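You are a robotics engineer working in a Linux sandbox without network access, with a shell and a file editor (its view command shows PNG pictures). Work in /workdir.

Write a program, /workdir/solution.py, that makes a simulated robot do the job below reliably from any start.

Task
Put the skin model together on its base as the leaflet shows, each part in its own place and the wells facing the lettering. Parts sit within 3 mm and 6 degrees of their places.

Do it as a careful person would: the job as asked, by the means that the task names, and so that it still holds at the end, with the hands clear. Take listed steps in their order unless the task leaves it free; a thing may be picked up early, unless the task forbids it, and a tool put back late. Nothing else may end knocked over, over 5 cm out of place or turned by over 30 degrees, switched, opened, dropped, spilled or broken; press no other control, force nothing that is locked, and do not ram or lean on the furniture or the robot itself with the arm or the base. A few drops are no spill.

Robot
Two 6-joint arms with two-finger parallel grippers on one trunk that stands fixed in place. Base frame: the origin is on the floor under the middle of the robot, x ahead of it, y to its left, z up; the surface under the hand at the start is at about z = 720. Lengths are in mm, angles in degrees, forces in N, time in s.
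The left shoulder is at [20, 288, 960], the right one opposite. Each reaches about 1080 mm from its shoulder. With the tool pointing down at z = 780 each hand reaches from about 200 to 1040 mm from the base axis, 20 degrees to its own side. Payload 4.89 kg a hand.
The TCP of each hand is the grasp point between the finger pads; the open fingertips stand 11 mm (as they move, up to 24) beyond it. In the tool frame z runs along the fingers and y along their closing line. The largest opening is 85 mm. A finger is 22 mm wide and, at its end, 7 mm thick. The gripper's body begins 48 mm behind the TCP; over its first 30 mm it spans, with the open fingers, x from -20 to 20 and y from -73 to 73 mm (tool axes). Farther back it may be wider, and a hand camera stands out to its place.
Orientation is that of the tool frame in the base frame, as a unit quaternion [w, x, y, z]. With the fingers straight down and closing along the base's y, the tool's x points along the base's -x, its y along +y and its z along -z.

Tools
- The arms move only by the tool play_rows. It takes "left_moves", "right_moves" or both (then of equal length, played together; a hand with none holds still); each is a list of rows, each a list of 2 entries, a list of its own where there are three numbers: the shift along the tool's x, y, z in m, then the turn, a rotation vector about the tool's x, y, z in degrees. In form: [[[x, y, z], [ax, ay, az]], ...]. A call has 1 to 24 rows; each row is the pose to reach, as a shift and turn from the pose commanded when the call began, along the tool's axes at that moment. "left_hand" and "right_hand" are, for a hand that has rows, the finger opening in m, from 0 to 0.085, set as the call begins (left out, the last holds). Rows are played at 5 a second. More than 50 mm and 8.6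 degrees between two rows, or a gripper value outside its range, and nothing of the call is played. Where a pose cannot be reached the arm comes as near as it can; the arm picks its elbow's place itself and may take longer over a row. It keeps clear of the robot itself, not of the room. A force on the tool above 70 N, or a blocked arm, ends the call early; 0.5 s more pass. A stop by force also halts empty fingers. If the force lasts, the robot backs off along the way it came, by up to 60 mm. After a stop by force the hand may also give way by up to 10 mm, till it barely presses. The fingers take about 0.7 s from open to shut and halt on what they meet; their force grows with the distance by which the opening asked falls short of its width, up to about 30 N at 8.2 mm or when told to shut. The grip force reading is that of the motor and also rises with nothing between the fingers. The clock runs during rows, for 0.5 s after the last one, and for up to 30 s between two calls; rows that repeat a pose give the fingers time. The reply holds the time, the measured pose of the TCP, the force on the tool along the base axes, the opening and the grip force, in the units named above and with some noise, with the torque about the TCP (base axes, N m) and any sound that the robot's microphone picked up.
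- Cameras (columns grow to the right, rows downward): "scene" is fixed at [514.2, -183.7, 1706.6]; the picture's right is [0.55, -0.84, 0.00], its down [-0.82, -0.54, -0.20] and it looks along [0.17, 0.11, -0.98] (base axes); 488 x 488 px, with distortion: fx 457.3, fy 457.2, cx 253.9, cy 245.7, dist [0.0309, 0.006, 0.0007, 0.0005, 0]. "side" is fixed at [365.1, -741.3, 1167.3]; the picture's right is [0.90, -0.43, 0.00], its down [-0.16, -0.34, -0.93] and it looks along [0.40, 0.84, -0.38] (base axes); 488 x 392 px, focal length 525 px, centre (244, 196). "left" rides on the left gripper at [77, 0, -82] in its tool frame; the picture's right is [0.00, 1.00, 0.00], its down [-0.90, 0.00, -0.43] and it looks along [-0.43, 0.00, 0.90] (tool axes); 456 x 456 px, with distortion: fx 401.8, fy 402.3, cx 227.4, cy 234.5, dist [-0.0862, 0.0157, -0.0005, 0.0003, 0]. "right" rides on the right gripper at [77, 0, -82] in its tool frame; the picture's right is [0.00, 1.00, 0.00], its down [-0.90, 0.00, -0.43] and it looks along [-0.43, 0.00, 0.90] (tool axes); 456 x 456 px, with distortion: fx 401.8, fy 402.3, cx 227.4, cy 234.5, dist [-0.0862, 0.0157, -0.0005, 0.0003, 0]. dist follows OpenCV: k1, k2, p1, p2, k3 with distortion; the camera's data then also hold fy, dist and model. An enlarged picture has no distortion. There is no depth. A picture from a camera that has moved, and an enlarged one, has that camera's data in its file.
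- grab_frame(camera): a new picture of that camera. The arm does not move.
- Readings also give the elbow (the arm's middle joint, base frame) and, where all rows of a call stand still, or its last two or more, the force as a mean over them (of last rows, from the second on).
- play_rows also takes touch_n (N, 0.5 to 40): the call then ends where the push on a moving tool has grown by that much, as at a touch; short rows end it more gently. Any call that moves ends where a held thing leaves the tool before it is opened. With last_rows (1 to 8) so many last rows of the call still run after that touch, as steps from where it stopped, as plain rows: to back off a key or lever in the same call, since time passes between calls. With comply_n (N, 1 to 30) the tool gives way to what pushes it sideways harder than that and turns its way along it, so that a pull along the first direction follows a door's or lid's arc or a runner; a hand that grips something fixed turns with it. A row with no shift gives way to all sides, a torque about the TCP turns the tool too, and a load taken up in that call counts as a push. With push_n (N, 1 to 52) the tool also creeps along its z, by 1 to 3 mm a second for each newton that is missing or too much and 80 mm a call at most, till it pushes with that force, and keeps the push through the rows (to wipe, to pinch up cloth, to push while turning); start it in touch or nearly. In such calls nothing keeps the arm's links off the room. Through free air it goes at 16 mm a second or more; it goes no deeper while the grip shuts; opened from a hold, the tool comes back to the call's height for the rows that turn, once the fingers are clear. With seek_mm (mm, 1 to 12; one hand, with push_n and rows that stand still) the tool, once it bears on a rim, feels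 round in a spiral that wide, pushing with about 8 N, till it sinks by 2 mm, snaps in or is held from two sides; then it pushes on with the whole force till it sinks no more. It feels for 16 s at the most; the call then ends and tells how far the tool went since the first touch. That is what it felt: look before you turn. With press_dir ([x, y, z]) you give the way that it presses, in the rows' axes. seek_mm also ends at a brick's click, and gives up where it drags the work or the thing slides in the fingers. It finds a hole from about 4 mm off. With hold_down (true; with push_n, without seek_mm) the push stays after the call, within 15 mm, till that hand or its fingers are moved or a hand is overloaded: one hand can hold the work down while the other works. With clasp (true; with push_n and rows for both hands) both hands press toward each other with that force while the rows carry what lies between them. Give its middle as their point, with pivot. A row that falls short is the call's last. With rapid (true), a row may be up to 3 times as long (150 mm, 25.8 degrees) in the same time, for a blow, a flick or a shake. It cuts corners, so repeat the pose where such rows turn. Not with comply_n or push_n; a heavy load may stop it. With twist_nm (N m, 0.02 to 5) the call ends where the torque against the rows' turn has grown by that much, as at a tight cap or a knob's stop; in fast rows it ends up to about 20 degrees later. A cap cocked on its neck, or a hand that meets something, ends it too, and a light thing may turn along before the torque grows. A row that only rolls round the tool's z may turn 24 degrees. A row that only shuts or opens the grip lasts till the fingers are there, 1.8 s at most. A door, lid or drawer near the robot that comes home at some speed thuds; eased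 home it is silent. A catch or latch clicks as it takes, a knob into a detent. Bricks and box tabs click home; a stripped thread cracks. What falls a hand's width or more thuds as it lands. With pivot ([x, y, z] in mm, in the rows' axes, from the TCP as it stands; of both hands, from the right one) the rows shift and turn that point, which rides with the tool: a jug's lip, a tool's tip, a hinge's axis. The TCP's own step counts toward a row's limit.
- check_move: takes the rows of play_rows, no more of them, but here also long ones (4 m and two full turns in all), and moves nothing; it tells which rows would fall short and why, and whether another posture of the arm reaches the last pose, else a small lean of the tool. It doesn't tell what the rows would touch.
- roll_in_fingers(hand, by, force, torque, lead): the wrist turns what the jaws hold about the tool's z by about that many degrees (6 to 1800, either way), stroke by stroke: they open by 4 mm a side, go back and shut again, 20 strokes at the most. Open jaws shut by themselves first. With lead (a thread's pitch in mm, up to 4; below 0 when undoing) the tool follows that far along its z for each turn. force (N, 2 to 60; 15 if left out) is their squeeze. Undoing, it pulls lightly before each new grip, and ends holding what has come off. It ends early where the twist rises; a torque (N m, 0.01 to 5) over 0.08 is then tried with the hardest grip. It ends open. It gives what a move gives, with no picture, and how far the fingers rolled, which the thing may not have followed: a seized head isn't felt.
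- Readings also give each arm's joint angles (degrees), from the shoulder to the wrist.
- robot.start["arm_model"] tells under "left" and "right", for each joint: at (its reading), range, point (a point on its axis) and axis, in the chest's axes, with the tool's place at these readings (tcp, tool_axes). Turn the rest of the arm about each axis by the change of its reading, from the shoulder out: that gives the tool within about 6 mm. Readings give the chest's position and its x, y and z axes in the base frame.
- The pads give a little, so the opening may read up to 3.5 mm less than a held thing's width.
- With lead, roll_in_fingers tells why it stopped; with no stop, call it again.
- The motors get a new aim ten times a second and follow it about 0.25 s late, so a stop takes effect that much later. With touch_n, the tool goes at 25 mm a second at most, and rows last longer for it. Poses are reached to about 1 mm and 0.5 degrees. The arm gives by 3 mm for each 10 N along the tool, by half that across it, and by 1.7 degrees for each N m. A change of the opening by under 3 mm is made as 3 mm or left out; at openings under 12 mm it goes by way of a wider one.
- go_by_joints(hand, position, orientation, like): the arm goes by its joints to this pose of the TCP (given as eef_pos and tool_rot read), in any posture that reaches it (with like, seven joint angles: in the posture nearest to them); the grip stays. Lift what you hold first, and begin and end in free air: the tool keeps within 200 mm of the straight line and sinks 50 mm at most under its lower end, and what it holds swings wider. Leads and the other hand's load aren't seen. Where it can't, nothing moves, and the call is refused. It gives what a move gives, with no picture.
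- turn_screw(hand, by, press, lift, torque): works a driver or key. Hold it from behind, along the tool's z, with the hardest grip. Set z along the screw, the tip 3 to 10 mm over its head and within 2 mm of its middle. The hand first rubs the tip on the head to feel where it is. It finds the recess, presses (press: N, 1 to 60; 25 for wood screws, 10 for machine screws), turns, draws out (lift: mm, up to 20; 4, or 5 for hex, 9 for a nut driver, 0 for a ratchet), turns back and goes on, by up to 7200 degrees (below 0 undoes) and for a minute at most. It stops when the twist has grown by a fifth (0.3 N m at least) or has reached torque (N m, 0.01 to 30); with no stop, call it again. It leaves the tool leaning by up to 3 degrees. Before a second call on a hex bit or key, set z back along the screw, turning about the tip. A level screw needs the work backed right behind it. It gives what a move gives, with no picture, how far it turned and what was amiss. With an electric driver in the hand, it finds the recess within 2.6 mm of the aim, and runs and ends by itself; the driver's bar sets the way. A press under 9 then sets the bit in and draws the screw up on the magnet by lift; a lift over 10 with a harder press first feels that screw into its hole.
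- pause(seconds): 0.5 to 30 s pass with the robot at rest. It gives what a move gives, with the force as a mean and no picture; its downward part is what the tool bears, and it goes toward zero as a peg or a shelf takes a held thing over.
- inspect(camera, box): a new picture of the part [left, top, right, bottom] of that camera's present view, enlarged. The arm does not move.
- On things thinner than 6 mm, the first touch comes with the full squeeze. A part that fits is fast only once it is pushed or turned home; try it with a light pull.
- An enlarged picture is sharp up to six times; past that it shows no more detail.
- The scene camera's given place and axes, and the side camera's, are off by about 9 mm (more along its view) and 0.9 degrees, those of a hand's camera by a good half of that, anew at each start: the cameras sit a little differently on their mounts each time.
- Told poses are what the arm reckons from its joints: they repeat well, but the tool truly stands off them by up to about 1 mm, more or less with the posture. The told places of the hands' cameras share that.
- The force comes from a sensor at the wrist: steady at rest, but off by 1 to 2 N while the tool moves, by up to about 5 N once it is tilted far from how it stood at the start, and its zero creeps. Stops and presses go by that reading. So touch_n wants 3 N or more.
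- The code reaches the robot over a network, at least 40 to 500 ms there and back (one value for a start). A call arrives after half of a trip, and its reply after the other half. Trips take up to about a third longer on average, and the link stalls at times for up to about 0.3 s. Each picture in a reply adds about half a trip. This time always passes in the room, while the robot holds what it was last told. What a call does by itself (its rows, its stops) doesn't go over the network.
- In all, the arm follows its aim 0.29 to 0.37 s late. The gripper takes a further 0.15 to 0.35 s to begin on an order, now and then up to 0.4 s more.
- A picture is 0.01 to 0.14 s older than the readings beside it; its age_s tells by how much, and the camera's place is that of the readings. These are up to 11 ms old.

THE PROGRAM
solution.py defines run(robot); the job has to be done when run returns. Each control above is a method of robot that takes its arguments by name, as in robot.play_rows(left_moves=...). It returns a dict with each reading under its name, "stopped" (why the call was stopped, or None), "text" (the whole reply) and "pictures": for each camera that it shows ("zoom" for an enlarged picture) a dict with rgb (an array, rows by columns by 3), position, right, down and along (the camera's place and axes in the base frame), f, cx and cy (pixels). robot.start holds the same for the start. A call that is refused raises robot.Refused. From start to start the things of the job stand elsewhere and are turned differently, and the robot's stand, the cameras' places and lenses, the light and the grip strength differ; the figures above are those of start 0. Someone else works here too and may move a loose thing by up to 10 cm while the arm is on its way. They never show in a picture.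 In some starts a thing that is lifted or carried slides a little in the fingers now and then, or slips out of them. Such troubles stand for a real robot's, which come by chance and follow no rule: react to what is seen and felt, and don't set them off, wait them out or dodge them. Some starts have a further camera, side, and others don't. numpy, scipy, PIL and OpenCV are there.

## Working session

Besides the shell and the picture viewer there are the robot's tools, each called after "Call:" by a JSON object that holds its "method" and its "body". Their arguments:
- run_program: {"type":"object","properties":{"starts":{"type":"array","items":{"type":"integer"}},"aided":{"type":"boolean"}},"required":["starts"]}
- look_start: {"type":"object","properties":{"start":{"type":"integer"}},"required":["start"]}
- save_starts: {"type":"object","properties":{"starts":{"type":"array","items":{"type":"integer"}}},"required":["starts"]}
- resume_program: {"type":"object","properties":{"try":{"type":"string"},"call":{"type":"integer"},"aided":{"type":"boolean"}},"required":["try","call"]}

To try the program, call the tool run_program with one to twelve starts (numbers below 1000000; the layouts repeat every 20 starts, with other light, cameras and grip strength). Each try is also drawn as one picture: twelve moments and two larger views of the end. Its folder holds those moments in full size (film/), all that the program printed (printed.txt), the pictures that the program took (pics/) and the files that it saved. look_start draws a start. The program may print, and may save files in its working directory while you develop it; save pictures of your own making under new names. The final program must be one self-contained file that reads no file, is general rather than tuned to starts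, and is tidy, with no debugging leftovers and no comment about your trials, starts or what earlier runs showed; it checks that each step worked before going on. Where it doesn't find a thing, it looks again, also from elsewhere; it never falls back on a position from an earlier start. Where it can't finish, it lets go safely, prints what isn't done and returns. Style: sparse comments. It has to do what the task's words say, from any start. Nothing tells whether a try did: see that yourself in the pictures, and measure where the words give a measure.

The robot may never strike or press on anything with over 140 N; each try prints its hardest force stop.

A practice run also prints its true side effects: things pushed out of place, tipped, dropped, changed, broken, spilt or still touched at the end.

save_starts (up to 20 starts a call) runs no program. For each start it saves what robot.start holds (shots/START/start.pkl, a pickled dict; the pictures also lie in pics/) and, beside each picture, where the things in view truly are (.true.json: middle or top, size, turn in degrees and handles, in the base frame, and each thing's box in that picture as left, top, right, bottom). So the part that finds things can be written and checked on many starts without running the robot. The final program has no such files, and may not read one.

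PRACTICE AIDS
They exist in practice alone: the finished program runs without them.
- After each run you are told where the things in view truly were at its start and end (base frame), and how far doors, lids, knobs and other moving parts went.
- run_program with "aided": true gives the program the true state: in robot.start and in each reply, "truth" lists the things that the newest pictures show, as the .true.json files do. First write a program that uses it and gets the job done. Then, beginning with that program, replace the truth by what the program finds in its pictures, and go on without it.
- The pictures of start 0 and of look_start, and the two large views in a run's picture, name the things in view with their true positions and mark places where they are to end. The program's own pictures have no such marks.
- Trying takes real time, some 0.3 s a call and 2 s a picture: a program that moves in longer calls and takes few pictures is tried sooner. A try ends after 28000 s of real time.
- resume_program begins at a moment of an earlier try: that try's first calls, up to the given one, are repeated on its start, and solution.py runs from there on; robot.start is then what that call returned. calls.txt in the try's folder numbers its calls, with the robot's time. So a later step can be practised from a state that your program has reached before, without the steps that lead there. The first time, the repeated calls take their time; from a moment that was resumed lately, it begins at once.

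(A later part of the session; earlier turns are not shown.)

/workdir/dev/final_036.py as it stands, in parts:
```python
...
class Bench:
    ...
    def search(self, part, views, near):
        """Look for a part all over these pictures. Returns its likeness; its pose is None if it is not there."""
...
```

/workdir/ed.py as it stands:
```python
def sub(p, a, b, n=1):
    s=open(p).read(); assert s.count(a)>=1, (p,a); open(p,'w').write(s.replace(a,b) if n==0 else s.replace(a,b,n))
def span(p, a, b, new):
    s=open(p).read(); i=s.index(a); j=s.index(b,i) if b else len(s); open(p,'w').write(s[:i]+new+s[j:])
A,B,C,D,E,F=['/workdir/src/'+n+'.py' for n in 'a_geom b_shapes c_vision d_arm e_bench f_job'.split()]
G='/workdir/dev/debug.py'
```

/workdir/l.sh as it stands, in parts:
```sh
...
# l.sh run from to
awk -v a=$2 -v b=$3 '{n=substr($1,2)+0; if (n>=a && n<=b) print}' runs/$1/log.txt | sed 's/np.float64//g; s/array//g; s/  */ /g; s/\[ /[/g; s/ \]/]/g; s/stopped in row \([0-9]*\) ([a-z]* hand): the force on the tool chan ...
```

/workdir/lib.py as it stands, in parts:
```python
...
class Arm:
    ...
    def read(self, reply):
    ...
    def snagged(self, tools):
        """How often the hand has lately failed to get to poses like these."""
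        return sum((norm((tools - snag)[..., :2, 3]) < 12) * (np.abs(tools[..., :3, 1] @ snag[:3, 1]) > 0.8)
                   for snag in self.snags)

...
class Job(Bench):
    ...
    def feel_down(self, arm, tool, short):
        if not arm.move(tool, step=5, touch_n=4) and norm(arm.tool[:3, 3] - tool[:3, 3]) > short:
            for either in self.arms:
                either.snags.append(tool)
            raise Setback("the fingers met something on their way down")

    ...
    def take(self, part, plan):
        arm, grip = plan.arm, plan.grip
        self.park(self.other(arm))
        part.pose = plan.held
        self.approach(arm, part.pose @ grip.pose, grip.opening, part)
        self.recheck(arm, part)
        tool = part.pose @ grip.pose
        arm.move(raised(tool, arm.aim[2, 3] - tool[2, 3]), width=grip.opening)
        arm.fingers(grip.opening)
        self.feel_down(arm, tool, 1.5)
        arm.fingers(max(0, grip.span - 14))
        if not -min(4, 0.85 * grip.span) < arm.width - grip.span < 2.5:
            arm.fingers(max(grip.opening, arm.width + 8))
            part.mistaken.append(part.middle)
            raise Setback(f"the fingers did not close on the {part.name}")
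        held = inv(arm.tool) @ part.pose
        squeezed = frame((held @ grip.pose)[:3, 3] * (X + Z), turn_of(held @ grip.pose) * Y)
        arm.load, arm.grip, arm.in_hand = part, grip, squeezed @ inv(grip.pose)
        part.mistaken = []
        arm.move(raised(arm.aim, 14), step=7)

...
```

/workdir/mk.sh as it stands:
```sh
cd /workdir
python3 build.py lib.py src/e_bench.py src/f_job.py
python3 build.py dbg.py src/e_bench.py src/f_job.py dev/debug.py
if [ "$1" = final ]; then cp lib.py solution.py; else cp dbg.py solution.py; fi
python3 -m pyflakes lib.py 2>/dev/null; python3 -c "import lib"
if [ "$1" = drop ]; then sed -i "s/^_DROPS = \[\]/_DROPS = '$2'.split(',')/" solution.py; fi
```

View /workdir/v/a.png

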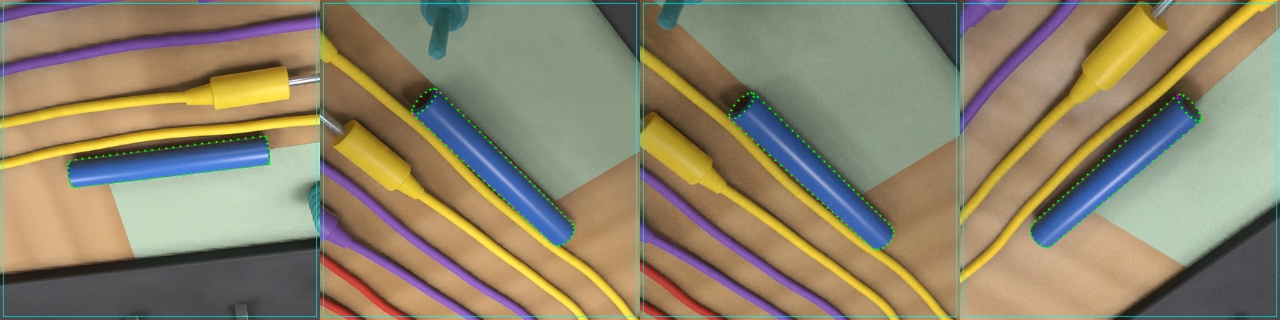

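```bash
cd /workdir && PYTHONPATH=. python3 - <<'E'
from ed import *
sub(F,"self.feel_down(arm, tool, 1.5)","self.feel_down(arm, tool, 2.5 if arm.snagged(tool) else 1.5)")
E
cat > solution.py <<'E'
def run(robot):
    for box in ([0, 0, 480, 480], [170, 220, 330, 380], [200, 300, 290, 390]):
        r = robot.inspect(camera="scene", box=box)
        print([(t["name"], t["centre"], t["yaw"]) for t in r["truth"] if t["name"] in ("skin model base", "parts board")])
E
python3 - <<'E'
import cv2,glob,numpy as np
R='/workdir/runs/036_start7125/film/'
fs=sorted(glob.glob(R+'*.png')); a=cv2.imread(fs[1],0).astype(np.float32); print(a.shape)
h,w=a.shape
for f in fs:
    b=cv2.imread(f,0).astype(np.float32); out=[]
    for (x,y) in ((.80,.58),(.21,.74)):
        s=np.s_[int(y*h)-20:int(y*h)+20,int(x*w)-20:int(x*w)+20]
        d,q=cv2.phaseCorrelate(a[s].copy(),b[s].copy(),cv2.createHanningWindow((40,40),cv2.CV_32F)); out.append((round(d[0],1),round(d[1],1),round(q,1)))
    print(f[-12:],out)
E
```

```text
(400, 640)
lm/00_0s.png [(0.1, 0.0, 0.8), (0.1, 0.0, 0.9)]
m/01_24s.png [(0.0, -0.0, 1.0), (-0.0, 0.0, 1.0)]
m/02_53s.png [(-0.1, -0.4, 0.9), (0.3, 0.2, 0.9)]
/03_104s.png [(0.0, 0.1, 1.0), (0.2, 0.2, 0.9)]
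/04_160s.png [(-0.0, -0.1, 0.9), (0.1, 0.1, 0.9)]
/05_202s.png [(0.0, 0.0, 1.0), (0.3, 0.1, 1.0)]
/06_258s.png [(-0.0, -0.0, 1.0), (0.1, 0.5, 0.8)]
/07_327s.png [(0.0, 0.1, 0.9), (0.3, 0.2, 0.9)]
/08_411s.png [(-0.1, -0.2, 0.9), (0.2, 0.3, 0.9)]
/09_509s.png [(-0.0, -0.0, 1.0), (0.1, 0.0, 1.0)]
/10_633s.png [(0.0, -0.2, 0.6), (0.2, 0.2, 0.9)]
/11_779s.png [(0.0, -0.0, 0.8), (0.1, 0.2, 0.8)]
```

Call:
{"method": "resume_program", "body": {"try": "036_start7125", "call": 160, "aided": true}}

```text
start 7125: the program ran to its end; ended at 320 s after 3 calls; force stops 0; side effects: none; picture: runs/046_start7125/film.png
truly, at the start (base frame, mm): fat layer middle [870.0, 170.0, 741.0], turned -90.0 degrees; dermis layer middle [895.0, -99.0, 746.0], turned -84.0 degrees; epidermis layer middle [801.0, 40.0, 734.0], turned -90.0 degrees; model artery middle [750.0, 240.0, 742.0], turned -90.0 degrees; model vein middle [750.0, -160.0, 742.0], turned -90.0 degrees; hair follicle middle [660.0, 265.0, 762.0], turned -90.0 degrees; sweat gland middle [694.0, -126.0, 751.0], turned 119.0 degrees; nerve ending middle [620.0, 190.0, 748.0], turned -56.0 degrees; hair follicle middle [660.0, -185.0, 762.0], turned -90.0 degrees; orange toner plug middle [702.0, -433.0, 726.0], turned 90.0 degrees; red toner plug middle [702.0, -390.0, 726.0], turned 90.0 degrees; orange toner plug middle [642.0, -412.0, 726.0], turned 90.0 degrees; red toner plug middle [642.0, -369.0, 726.0], turned 90.0 degrees; blue toner plug middle [642.0, -454.0, 726.0], turned 90.0 degrees; blue toner plug middle [702.0, -476.0, 726.0], turned 90.0 degrees; purple toner plug middle [702.0, -348.0, 726.0], turned 90.0 degrees
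truly, at the end (base frame, mm): fat layer middle [703.0, 39.0, 763.0], turned -90.0 degrees; dermis layer middle [895.0, -99.0, 746.0], turned -84.0 degrees; epidermis layer middle [801.0, 40.0, 734.0], turned -90.0 degrees; model artery middle [703.0, 55.0, 776.0], turned -90.0 degrees; model vein middle [750.0, -160.0, 742.0], turned -90.0 degrees; hair follicle middle [659.0, 265.0, 762.0], turned -90.0 degrees; sweat gland middle [694.0, -126.0, 751.0], turned 119.0 degrees; nerve ending middle [620.0, 190.0, 748.0], turned -55.0 degrees; hair follicle middle [660.0, -185.0, 762.0], turned -90.0 degrees; skin model base middle [703.0, 40.0, 776.0], turned -90.0 degrees; parts board middle [765.0, 40.0, 731.0], turned -90.0 degrees; yellow toner plug middle [642.0, -284.0, 726.0], turned 90.0 degrees; skin model leaflet middle [1040.0, 40.0, 853.0], turned -90.0 degrees; yellow toner plug middle [702.0, -306.0, 726.0], turned 90.0 degrees; purple toner plug middle [642.0, -327.0, 726.0], turned 90.0 degrees; purple toner plug middle [702.0, -348.0, 726.0], turned 90.0 degrees
[('skin model base', [703.0, 40.0, 776.0], -90.0), ('parts board', [765.0, 40.0, 731.0], -90.0)]
[('skin model base', [703.0, 40.0, 776.0], -90.0), ('parts board', [765.0, 40.0, 731.0], -90.0)]
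[('skin model base', [703.0, 40.0, 776.0], -90.0), ('parts board', [765.0, 40.0, 731.0], -90.0)]
```

```bash
cd /workdir && sh mk.sh drop "fat layer,dermis,sweat gland,sweat gland,nerve ending,nerve ending,left hair,right hair,right hair,epidermis"
```

```text
(no output)
```

Call:
{"method": "run_program", "body": {"starts": [9101,9102,9106,9109,9113,9114], "aided": true}}

```text
start 9101: the program ran to its end; ended at 1423 s after 618 calls; force stops 0; side effects: none; picture: runs/047_start9101/film.png
truly, at the start (base frame, mm): fat layer middle [858.0, 271.0, 741.0], turned 84.0 degrees; dermis layer middle [870.0, -40.0, 746.0], turned -90.0 degrees; epidermis layer middle [801.0, 90.0, 734.0], turned -90.0 degrees; model artery middle [750.0, 290.0, 742.0], turned -90.0 degrees; model vein middle [750.0, -110.0, 742.0], turned -90.0 degrees; hair follicle middle [660.0, 315.0, 762.0], turned -90.0 degrees; sweat gland middle [667.0, -64.0, 751.0], turned 111.0 degrees; nerve ending middle [657.0, 227.0, 748.0], turned -111.0 degrees; hair follicle middle [660.0, -135.0, 762.0], turned -90.0 degrees; purple toner plug middle [642.0, -277.0, 726.0], turned 90.0 degrees; red toner plug middle [642.0, -319.0, 726.0], turned 90.0 degrees; yellow toner plug middle [642.0, -234.0, 726.0], turned 90.0 degrees; orange toner plug middle [642.0, -362.0, 726.0], turned 90.0 degrees; purple toner plug middle [702.0, -298.0, 726.0], turned 90.0 degrees; yellow toner plug middle [702.0, -256.0, 726.0], turned 90.0 degrees; red toner plug middle [702.0, -340.0, 726.0], turned 90.0 degrees
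truly, at the end (base frame, mm): fat layer middle [705.0, 90.0, 763.0], turned -90.0 degrees; dermis layer middle [705.0, 90.0, 794.0], turned -90.0 degrees; epidermis layer middle [705.0, 90.0, 818.0], turned -90.0 degrees; model artery middle [705.0, 106.0, 776.0], turned -90.0 degrees; model vein middle [705.0, 74.0, 776.0], turned -90.0 degrees; hair follicle middle [683.0, 133.0, 822.0], turned 147.0 degrees; sweat gland middle [683.0, 104.0, 811.0], turned 124.0 degrees; nerve ending middle [683.0, 76.0, 808.0], turned 26.0 degrees; hair follicle middle [683.0, 49.0, 822.0], turned -15.0 degrees; green toner plug middle [642.0, -447.0, 726.0], turned 90.0 degrees; blue toner plug middle [642.0, -404.0, 726.0], turned 90.0 degrees; orange toner plug middle [642.0, -362.0, 726.0], turned 90.0 degrees; red toner plug middle [642.0, -319.0, 726.0], turned 90.0 degrees; purple face towel middle [700.0, 526.0, 743.0], its own corners [[628.0, 604.0, 728.0], [622.0, 447.0, 739.0], [764.0, 455.0, 753.0], [716.0, 582.0, 763.0]], 29% lying open; green toner plug middle [702.0, -468.0, 726.0], turned 90.0 degrees; white towel dish middle [700.0, 525.0, 740.0], turned -90.0 degrees
The skin model is put together.

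start 9102: the program ran to its end; ended at 1638 s after 736 calls; force stops 0; side effects: none; picture: runs/047_start9102/film.png
truly, at the start (base frame, mm): fat layer middle [880.0, 210.0, 741.0], turned 83.0 degrees; dermis layer middle [870.0, -90.0, 746.0], turned -90.0 degrees; epidermis layer middle [849.0, 77.0, 734.0], turned 0.0 degrees; model artery middle [750.0, 240.0, 742.0], turned -90.0 degrees; model vein middle [750.0, -160.0, 742.0], turned -90.0 degrees; hair follicle middle [660.0, 265.0, 762.0], turned -90.0 degrees; sweat gland middle [655.0, -246.0, 743.0], turned 49.0 degrees; nerve ending middle [577.0, 160.0, 740.0], turned -25.0 degrees; hair follicle middle [660.0, -185.0, 762.0], turned -90.0 degrees; skin model base middle [705.0, 40.0, 776.0], turned -90.0 degrees; purple face towel middle [700.0, 476.0, 743.0], its own corners [[628.0, 554.0, 728.0], [622.0, 397.0, 739.0], [764.0, 405.0, 753.0], [716.0, 532.0, 763.0]], 29% lying open; white towel dish middle [700.0, 475.0, 740.0], turned -90.0 degrees; yellow toner plug middle [642.0, -284.0, 726.0], turned 90.0 degrees; parts board middle [765.0, 40.0, 731.0], turned -90.0 degrees; purple toner plug middle [642.0, -327.0, 726.0], turned 90.0 degrees; red toner plug middle [642.0, -369.0, 726.0], turned 90.0 degrees
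truly, at the end (base frame, mm): fat layer middle [705.0, 40.0, 763.0], turned -90.0 degrees; dermis layer middle [705.0, 40.0, 794.0], turned -90.0 degrees; epidermis layer middle [705.0, 40.0, 818.0], turned -90.0 degrees; model artery middle [705.0, 56.0, 776.0], turned -90.0 degrees; model vein middle [704.0, 24.0, 776.0], turned -91.0 degrees; hair follicle middle [682.0, -2.0, 822.0], turned 151.0 degrees; sweat gland middle [683.0, 55.0, 811.0], turned -139.0 degrees; nerve ending middle [682.0, 26.0, 808.0], turned 101.0 degrees; hair follicle middle [683.0, 83.0, 822.0], turned 0.0 degrees; green toner plug middle [642.0, -497.0, 726.0], turned 90.0 degrees; blue toner plug middle [642.0, -454.0, 726.0], turned 90.0 degrees; orange toner plug middle [642.0, -412.0, 726.0], turned 90.0 degrees; red toner plug middle [642.0, -369.0, 726.0], turned 90.0 degrees; purple toner plug middle [642.0, -327.0, 726.0], turned 90.0 degrees; purple face towel middle [700.0, 476.0, 743.0], its own corners [[628.0, 554.0, 728.0], [622.0, 397.0, 739.0], [764.0, 405.0, 753.0], [716.0, 532.0, 763.0]], 29% lying open; white towel dish middle [700.0, 475.0, 740.0], turned -90.0 degrees
The skin model is put together.

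start 9106: the program ran to its end; ended at 1466 s after 771 calls; force stops 0; side effects: none; picture: runs/047_start9106/film.png
truly, at the start (base frame, mm): fat layer middle [887.0, 190.0, 741.0], turned 89.0 degrees; dermis layer middle [887.0, -22.0, 746.0], turned -94.0 degrees; epidermis layer middle [801.0, 40.0, 734.0], turned -90.0 degrees; model artery middle [750.0, 240.0, 742.0], turned -90.0 degrees; model vein middle [750.0, -160.0, 742.0], turned -90.0 degrees; hair follicle middle [660.0, 265.0, 762.0], turned -90.0 degrees; sweat gland middle [660.0, -135.0, 751.0], turned -90.0 degrees; nerve ending middle [583.0, 285.0, 740.0], turned -47.0 degrees; hair follicle middle [660.0, -185.0, 762.0], turned -90.0 degrees; purple face towel middle [700.0, 476.0, 743.0], its own corners [[628.0, 554.0, 728.0], [622.0, 397.0, 739.0], [764.0, 405.0, 753.0], [716.0, 532.0, 763.0]], 29% lying open; white towel dish middle [700.0, 475.0, 740.0], turned -90.0 degrees; skin model base middle [705.0, 40.0, 776.0], turned -90.0 degrees; yellow toner plug middle [642.0, -284.0, 726.0], turned 90.0 degrees; purple toner plug middle [642.0, -327.0, 726.0], turned 90.0 degrees; red toner plug middle [642.0, -369.0, 726.0], turned 90.0 degrees; parts board middle [765.0, 40.0, 731.0], turned -90.0 degrees
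truly, at the end (base frame, mm): fat layer middle [705.0, 39.0, 763.0], turned -90.0 degrees; dermis layer middle [706.0, 40.0, 794.0], turned -90.0 degrees; epidermis layer middle [705.0, 40.0, 818.0], turned -90.0 degrees; model artery middle [705.0, 56.0, 776.0], turned -90.0 degrees; model vein middle [706.0, 24.0, 776.0], turned -90.0 degrees; hair follicle middle [683.0, -2.0, 822.0], turned 145.0 degrees; sweat gland middle [683.0, 54.0, 811.0], turned -80.0 degrees; nerve ending middle [683.0, 26.0, 808.0], turned -48.0 degrees; hair follicle middle [683.0, 82.0, 822.0], turned -113.0 degrees; green toner plug middle [642.0, -497.0, 726.0], turned 90.0 degrees; blue toner plug middle [642.0, -454.0, 726.0], turned 90.0 degrees; orange toner plug middle [642.0, -412.0, 726.0], turned 90.0 degrees; red toner plug middle [642.0, -369.0, 726.0], turned 90.0 degrees; purple toner plug middle [642.0, -327.0, 726.0], turned 90.0 degrees; purple face towel middle [700.0, 476.0, 743.0], its own corners [[628.0, 554.0, 728.0], [622.0, 397.0, 739.0], [764.0, 405.0, 753.0], [716.0, 532.0, 763.0]], 29% lying open; white towel dish middle [700.0, 475.0, 740.0], turned -90.0 degrees
The skin model is put together.

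start 9109: the program ran to its end; ended at 1247 s after 581 calls; force stops 0; side effects: none; picture: runs/047_start9109/film.png
truly, at the start (base frame, mm): fat layer middle [870.0, 220.0, 741.0], turned -90.0 degrees; dermis layer middle [882.0, 21.0, 746.0], turned -81.0 degrees; epidermis layer middle [801.0, 90.0, 734.0], turned -90.0 degrees; model artery middle [750.0, 290.0, 742.0], turned -90.0 degrees; model vein middle [750.0, -110.0, 742.0], turned -90.0 degrees; hair follicle middle [660.0, 315.0, 762.0], turned -90.0 degrees; sweat gland middle [677.0, -199.0, 727.0], turned 0.0 degrees; nerve ending middle [631.0, 348.0, 740.0], turned -169.0 degrees; hair follicle middle [660.0, -135.0, 762.0], turned -90.0 degrees; purple toner plug middle [642.0, -277.0, 726.0], turned 90.0 degrees; yellow toner plug middle [642.0, -234.0, 726.0], turned 90.0 degrees; red toner plug middle [642.0, -319.0, 726.0], turned 90.0 degrees; orange toner plug middle [642.0, -362.0, 726.0], turned 90.0 degrees; skin model base middle [705.0, 90.0, 776.0], turned -90.0 degrees; yellow toner plug middle [702.0, -256.0, 726.0], turned 90.0 degrees; purple toner plug middle [702.0, -298.0, 726.0], turned 90.0 degrees
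truly, at the end (base frame, mm): fat layer middle [705.0, 90.0, 763.0], turned -90.0 degrees; dermis layer middle [705.0, 90.0, 794.0], turned -90.0 degrees; epidermis layer middle [705.0, 90.0, 818.0], turned -90.0 degrees; model artery middle [706.0, 106.0, 776.0], turned -90.0 degrees; model vein middle [705.0, 74.0, 776.0], turned -90.0 degrees; hair follicle middle [683.0, 132.0, 822.0], turned -172.0 degrees; sweat gland middle [682.0, 104.0, 811.0], turned -40.0 degrees; nerve ending middle [683.0, 76.0, 808.0], turned 111.0 degrees; hair follicle middle [682.0, 48.0, 822.0], turned -12.0 degrees; green toner plug middle [642.0, -447.0, 726.0], turned 90.0 degrees; blue toner plug middle [642.0, -404.0, 726.0], turned 90.0 degrees; orange toner plug middle [642.0, -362.0, 726.0], turned 90.0 degrees; red toner plug middle [642.0, -319.0, 726.0], turned 90.0 degrees; purple face towel middle [700.0, 526.0, 743.0], its own corners [[628.0, 604.0, 728.0], [622.0, 447.0, 739.0], [764.0, 455.0, 753.0], [716.0, 582.0, 763.0]], 29% lying open; white towel dish middle [700.0, 525.0, 740.0], turned -90.0 degrees; green toner plug middle [702.0, -468.0, 726.0], turned 90.0 degrees
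The skin model is put together.

start 9113: the program ran to its end; ended at 1836 s after 762 calls; force stops 0; side effects: none; picture: runs/047_start9113/film.png
truly, at the start (base frame, mm): fat layer middle [853.0, 222.0, 741.0], turned 107.0 degrees; dermis layer middle [870.0, -90.0, 746.0], turned -90.0 degrees; epidermis layer middle [801.0, 40.0, 734.0], turned -90.0 degrees; model artery middle [750.0, 240.0, 742.0], turned -90.0 degrees; model vein middle [750.0, -160.0, 742.0], turned -90.0 degrees; hair follicle middle [660.0, 265.0, 762.0], turned -90.0 degrees; sweat gland middle [659.0, -95.0, 751.0], turned -122.0 degrees; nerve ending middle [654.0, 159.0, 748.0], turned -11.0 degrees; hair follicle middle [660.0, -185.0, 762.0], turned -90.0 degrees; yellow toner plug middle [702.0, -306.0, 726.0], turned 90.0 degrees; purple toner plug middle [702.0, -348.0, 726.0], turned 90.0 degrees; yellow toner plug middle [642.0, -284.0, 726.0], turned 90.0 degrees; purple toner plug middle [642.0, -327.0, 726.0], turned 90.0 degrees; red toner plug middle [702.0, -390.0, 726.0], turned 90.0 degrees; yellow toner lead middle [843.0, -294.0, 722.0]; red toner plug middle [642.0, -369.0, 726.0], turned 90.0 degrees
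truly, at the end (base frame, mm): fat layer middle [705.0, 40.0, 763.0], turned -90.0 degrees; dermis layer middle [705.0, 40.0, 794.0], turned -90.0 degrees; epidermis layer middle [705.0, 40.0, 818.0], turned -90.0 degrees; model artery middle [705.0, 56.0, 776.0], turned -90.0 degrees; model vein middle [705.0, 24.0, 776.0], turned -90.0 degrees; hair follicle middle [682.0, -2.0, 822.0], turned -49.0 degrees; sweat gland middle [682.0, 54.0, 811.0], turned -77.0 degrees; nerve ending middle [682.0, 26.0, 808.0], turned -96.0 degrees; hair follicle middle [682.0, 82.0, 822.0], turned -58.0 degrees; green toner plug middle [642.0, -497.0, 726.0], turned 90.0 degrees; blue toner plug middle [642.0, -454.0, 726.0], turned 90.0 degrees; orange toner plug middle [642.0, -412.0, 726.0], turned 90.0 degrees; red toner plug middle [642.0, -369.0, 726.0], turned 90.0 degrees; purple toner plug middle [642.0, -327.0, 726.0], turned 90.0 degrees; purple face towel middle [700.0, 476.0, 743.0], its own corners [[628.0, 554.0, 728.0], [622.0, 397.0, 739.0], [764.0, 405.0, 753.0], [717.0, 533.0, 763.0]], 29% lying open; white towel dish middle [700.0, 475.0, 740.0], turned -90.0 degrees
The skin model is put together.

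start 9114: the program ran to its end; ended at 1324 s after 636 calls; force stops 0; side effects: skin fat was dropped, not set down; skin dermis was dropped, not set down; skin outer was dropped, not set down; picture: runs/047_start9114/film.png
truly, at the start (base frame, mm): fat layer middle [817.0, 288.0, 741.0], turned 1.0 degrees; dermis layer middle [870.0, 10.0, 746.0], turned -90.0 degrees; epidermis layer middle [851.0, 197.0, 734.0], turned -178.0 degrees; model artery middle [750.0, 340.0, 742.0], turned -90.0 degrees; model vein middle [750.0, -60.0, 742.0], turned -90.0 degrees; hair follicle middle [660.0, 365.0, 762.0], turned -90.0 degrees; sweat gland middle [683.0, 14.0, 751.0], turned 63.0 degrees; nerve ending middle [671.0, 444.0, 740.0], turned 142.0 degrees; hair follicle middle [660.0, -85.0, 762.0], turned -90.0 degrees; yellow toner plug middle [642.0, -184.0, 726.0], turned 90.0 degrees; purple toner plug middle [642.0, -227.0, 726.0], turned 90.0 degrees; yellow toner plug middle [702.0, -206.0, 726.0], turned 90.0 degrees; purple toner plug middle [702.0, -248.0, 726.0], turned 90.0 degrees; red toner plug middle [642.0, -269.0, 726.0], turned 90.0 degrees; red toner plug middle [702.0, -290.0, 726.0], turned 90.0 degrees; orange toner plug middle [642.0, -312.0, 726.0], turned 90.0 degrees
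truly, at the end (base frame, mm): fat layer middle [705.0, 140.0, 763.0], turned -90.0 degrees; dermis layer middle [705.0, 140.0, 794.0], turned -90.0 degrees; epidermis layer middle [705.0, 140.0, 818.0], turned -90.0 degrees; model artery middle [705.0, 156.0, 776.0], turned -90.0 degrees; model vein middle [706.0, 124.0, 776.0], turned -90.0 degrees; hair follicle middle [682.0, 182.0, 822.0], turned -166.0 degrees; sweat gland middle [682.0, 154.0, 811.0], turned -139.0 degrees; nerve ending middle [682.0, 125.0, 808.0], turned 80.0 degrees; hair follicle middle [683.0, 97.0, 822.0], turned -68.0 degrees; green toner plug middle [642.0, -397.0, 726.0], turned 90.0 degrees; blue toner plug middle [642.0, -354.0, 726.0], turned 90.0 degrees; orange toner plug middle [642.0, -312.0, 726.0], turned 90.0 degrees; purple face towel middle [700.0, 576.0, 743.0], its own corners [[628.0, 654.0, 728.0], [622.0, 497.0, 739.0], [764.0, 505.0, 753.0], [716.0, 632.0, 763.0]], 29% lying open; green toner plug middle [702.0, -418.0, 726.0], turned 90.0 degrees; white towel dish middle [700.0, 575.0, 740.0], turned -90.0 degrees; red toner plug middle [642.0, -269.0, 726.0], turned 90.0 degrees
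The skin model is put together.
```

```bash
cd /workdir && cp dev/final_036.py solution.py; for r in runs/047_*; do echo $r drops $(grep -c "TEST DROP" $r/log.txt); grep -E "SETBACK|plan_to_(shove|drag)|passed its" $r/log.txt | grep -v "test drop" | sed 's/array//g; s/np.float64//g; s/  */ /g; s/ [0-9]*s\]/]/; s/, ((.*//' | cut -c1-100; done
```

```text
runs/047_start9101 drops 7
[331] SETBACK the nerve ending slipped out of the fingers
[526] plan_to_shove epidermis ('left', ([804.4, 184.6, 760.4]), ([804.6, 71.6, 762.4])
runs/047_start9102 drops 7
[655] plan_to_shove epidermis None cpu 4.5
[676] plan_to_shove epidermis None cpu 2.4
[733] SETBACK the vein has slid along its groove
runs/047_start9106 drops 6
[324] SETBACK the nerve ending slipped out of the fingers
[559] SETBACK the right hair slipped out of the fingers
[573] SETBACK the right hair is not where it was seen
[676] plan_to_shove epidermis ('left', ([804. , 134.9, 758.8]), ([804.3, 21.9, 760.8])
runs/047_start9109 drops 5
[316] SETBACK the left hair slipped out of the fingers
[491] plan_to_shove epidermis ('left', ([804.2, 184.9, 758.2]), ([804.5, 71.9, 760.2])
runs/047_start9113 drops 8
[618] plan_to_shove epidermis ('left', ([804.5, 134.8, 760. ]), ([804.5, 21.8, 762. ])
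[676] plan_to_shove epidermis None cpu 1.8
[676] plan_to_shove epidermis ('left', ([810.4, 108.1, 759.2]), ([807.9, 40.1, 761.2])
[688] plan_to_shove epidermis None cpu 0.9
[709] plan_to_shove epidermis None cpu 2.5
runs/047_start9114 drops 7
[194] SETBACK the dermis is no longer where it was
```

```bash
cd /workdir && md5sum solution.py dev/final_036.py && diff -r src_v4 src | grep '^[<>]' | cut -c1-140; grep -E "TEST DROP|advance (fat|dermis|epidermis)|plan_to_seat (fat|dermis|epidermis)" runs/047_start9114/log.txt | sed 's/array//g; s/np.float64//g; s/  */ /g; s/ [0-9]*s\]/]/' | cut -c1-70; echo; python3 - <<'E'
import glob,re
for f in sorted(glob.glob('/workdir/runs/0*/log.txt')):
    pend=None
    for l in open(f):
        m=re.search(r'SETBACK the (.*) slipped out',l) or re.search(r'SETBACK test drop of the (.*)',l)
        if m: pend=(m[1].strip(),'real' if 'slipped' in l else 'test')
        elif pend and f'plan_to_seat {pend[0]}' in l: pend=None
        elif pend and f'advance {pend[0]} done=True' in l:
            print(f.split('/')[3],pend); pend=None
E
```

```text
19f0d5da39332de030f761d93af31f7d  solution.py
19f0d5da39332de030f761d93af31f7d  dev/final_036.py
<             self.grip(tip, closing, sin * Y - cos * face, abs(self.size @ closing), play, cost)
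>             deepest = shift - 11 * cos * np.sign(sin)
>             if abs(deepest) <= self.size[1] / 2:
>                 self.grip(tip, closing, sin * Y - cos * face, abs(self.size @ closing), play, cost)
<                 behind[2] = max(outline[depth > depth.max() - 12, 2].min(), self.floor(behind[None])[0] + 3)
>                 end, floor = outline[depth > depth.max() - 12, 2], self.floor(behind[None])[0]
>                 behind[2] = np.clip(end.max() - 5.5, floor + 3, max(floor + 6.5, end.min()))
<         self.feel_down(arm, tool, 1.5)
>         self.feel_down(arm, tool, 2.5 if arm.snagged(tool) else 1.5)
<             free = arm.move(raised(seated, height - 1), raised(seated, depth), step=4, touch_n=5 + min(stops, 3) * 1.5)
>             feel = {"step": 4, "touch_n": 5 + min(stops, 3) * 1.5}
>             if stops and part.shape.kind == "layer" and -4 < height - part.stages[-1] < 8:
>                 # The tips of the posts centre a layer if the hand yields to them.
>                 feel = {"step": 2, "touch_n": 15, "comply_n": 2}
>             free = arm.move(raised(seated, height - 1), raised(seated, depth), **feel)
[45] plan_to_seat fat layer 0.4 left grip [ 0. 0. 25.9] open 68.0 pick
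[55] TEST DROP fat layer [806.9 274.7 856.5]
[67] plan_to_seat fat layer 3.2 left grip [ 0. 0. 38.9] open 62.0 pick
[92] advance fat layer done=True (([0., 0., 0.]), (3.4685165099962196e
[154] plan_to_seat dermis 0.7 left grip [ 0. 14. 35.9] open 68.0 pick 
[164] TEST DROP dermis [796.3 67.8 861.2]
[177] advance dermis done=False cpu 20.2
[191] plan_to_seat dermis 3.8 left grip [ 0. -19.1 50.1] open 68.0 pic
[205] plan_to_seat dermis 0.2 left grip [ 0. 0. 35.9] open 68.0 pick [
[230] advance dermis done=True (([0., 0., 0.]), (3.4685165099962196e-1
[245] TEST DROP sweat gland [682. 129.6 858.6]
[321] TEST DROP sweat gland [572. 187.7 858.4]
[440] TEST DROP left hair [682.2 181.7 869. ]
[502] TEST DROP right hair [674.5 29.1 869.3]
[559] plan_to_seat epidermis 1.4 left grip [ 0. 0. 22.9] open 68.0 pic
[569] TEST DROP epidermis [784.7 172. 881.6]
[583] advance epidermis done=False cpu 14.5
[606] plan_to_seat epidermis 5.9 left grip [ 0. 37.9 25.7] open 63.0 p
[631] advance epidermis done=True (([0., 0., 0.]), (3.4685165099962196

019_start78 ('left hair', 'test')
020_start85 ('dermis', 'test')
020_start87 ('artery', 'test')
021_start86 ('left hair', 'test')
021_start88 ('left hair', 'test')
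022_start90 ('sweat gland', 'test')
023_start80 ('fat layer', 'test')
023_start95 ('sweat gland', 'test')
023_start95 ('epidermis', 'test')
027_start75 ('epidermis', 'test')
030_start133 ('epidermis', 'test')
030_start143 ('epidermis', 'test')
045_start9005 ('artery', 'test')
045_start9005 ('vein', 'test')
045_start9008 ('artery', 'test')
045_start9010 ('artery', 'test')
045_start9012 ('vein', 'test')
047_start9101 ('fat layer', 'test')
047_start9101 ('sweat gland', 'test')
047_start9109 ('nerve ending', 'test')
047_start9113 ('nerve ending', 'test')
```

```bash
cd /workdir && grep -l "dropped" runs/*/printed.txt | head; cat runs/047_start9114/printed.txt | cut -c1-200; python3 - <<'E'
import glob,re
print('test drops of layers')
for f in sorted(glob.glob('/workdir/runs/0[34]*/log.txt')):
    o=[re.sub(r'\s+',' ',l.split('TEST DROP')[1].strip()) for l in open(f) if re.search('TEST DROP (fat|dermis|epi)',l)]
    if o: print(f.split('/')[3],o)
print('real slips')
for f in sorted(glob.glob('/workdir/runs/0*/log.txt')):
    L=open(f).read().splitlines()
    o=[re.search(r'^\[(\d+).*SETBACK the (.*) slipped',l).groups() for l in L if 'slipped out' in l and 'SETBACK' in l and re.search('fat|dermis',l)]
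    if o: print(f.split('/')[3],o)
E
```

```text
The skin model is put together.
test drops of layers
030_start133 ['dermis [870.2 -90.2 800.7]', 'epidermis [704.9 40.3 882.6]']
030_start134 ['fat layer [715.4 153. 858. ]']
030_start136 ['fat layer [721.4 106.8 857. ]', 'dermis [721.1 74.8 862.3]', 'epidermis [800.2 -15.1 771.8]']
030_start137 ['fat layer [826.4 -27. 868.3]', 'dermis [ 868.9 -190.4 861.6]', 'epidermis [802.1 44.9 770.4]']
030_start142 ['dermis [869.1 -90.2 841.5]', 'epidermis [848.4 76.6 881.7]']
030_start143 ['fat layer [851. 106.1 856.2]', 'dermis [ 873.4 -180.5 820.1]', 'epidermis [704.8 -10.7 882. ]']
030_start145 ['fat layer [870. 170.1 857.6]', 'dermis [761.2 -2.5 861.9]']
030_start148 ['fat layer [779.4 98.4 856.4]', 'dermis [722.7 24.7 863. ]', 'epidermis [770.5 -30.2 882.4]']
047_start9101 ['fat layer [704.5 89.2 858.2]', 'dermis [870.5 -39.9 801.7]', 'epidermis [800. -15.9 883.3]']
047_start9102 ['fat layer [863.6 194.9 858.1]', 'epidermis [731.7 47.5 883.8]']
047_start9106 ['fat layer [812. 128.4 856.3]', 'epidermis [799.9 -65.8 881.3]']
047_start9109 ['epidermis [846.7 55.1 881.8]']
047_start9113 ['fat layer [786.6 139.1 857.3]', 'dermis [796.9 -33.5 862.4]', 'epidermis [721.5 23.2 882.9]']
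047_start9114 ['fat layer [806.9 274.7 856.5]', 'dermis [796.3 67.8 861.2]', 'epidermis [784.7 172. 881.6]']
real slips
014_start9 [('45', 'fat layer')]
015_start14 [('47', 'fat layer'), ('147', 'dermis')]
017_start60 [('133', 'dermis'), ('169', 'dermis')]
017_start63 [('134', 'dermis')]
018_start69 [('54', 'fat layer')]
020_start91 [('222', 'dermis')]
021_start84 [('55', 'fat layer')]
021_start86 [('147', 'dermis')]
022_start79 [('449', 'epidermis')]
022_start90 [('719', 'epidermis')]
023_start99 [('100', 'fat layer'), ('144', 'fat layer')]
025_start73 [('439', 'epidermis'), ('499', 'epidermis')]
027_start73 [('436', 'epidermis')]
027_start77 [('53', 'fat layer')]
027_start92 [('56', 'fat layer'), ('407', 'epidermis')]
028_start104 [('467', 'epidermis')]
028_start108 [('303', 'epidermis')]
028_start111 [('55', 'fat layer'), ('77', 'fat layer')]
029_start112 [('145', 'dermis')]
029_start118 [('52', 'fat layer')]
029_start147 [('330', 'epidermis'), ('376', 'epidermis')]
030_start142 [('56', 'fat layer')]
035_start107 [('55', 'fat layer'), ('176', 'dermis')]
037_start7125 [('140', 'dermis'), ('179', 'dermis')]
```

```bash
cd /workdir && sh mk.sh final && cp solution.py dev/final_048.py && md5sum solution.py && grep -n "open(\|pickle\|truth\|imwrite\|_DROPS\|print(" solution.py; awk 'length>120' solution.py | wc -l; ls runs | grep -cE "start1[0-9]{4}$"
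```

```text
fa1a13fb89168fb1654a9f010eca6750  solution.py
1679:                print(f"Setback: {setback}.")
1701:            print("The hands could not be taken clear.")
1703:        print(f"Not in place: {names}." if names else "The skin model is put together.")
0
0
```

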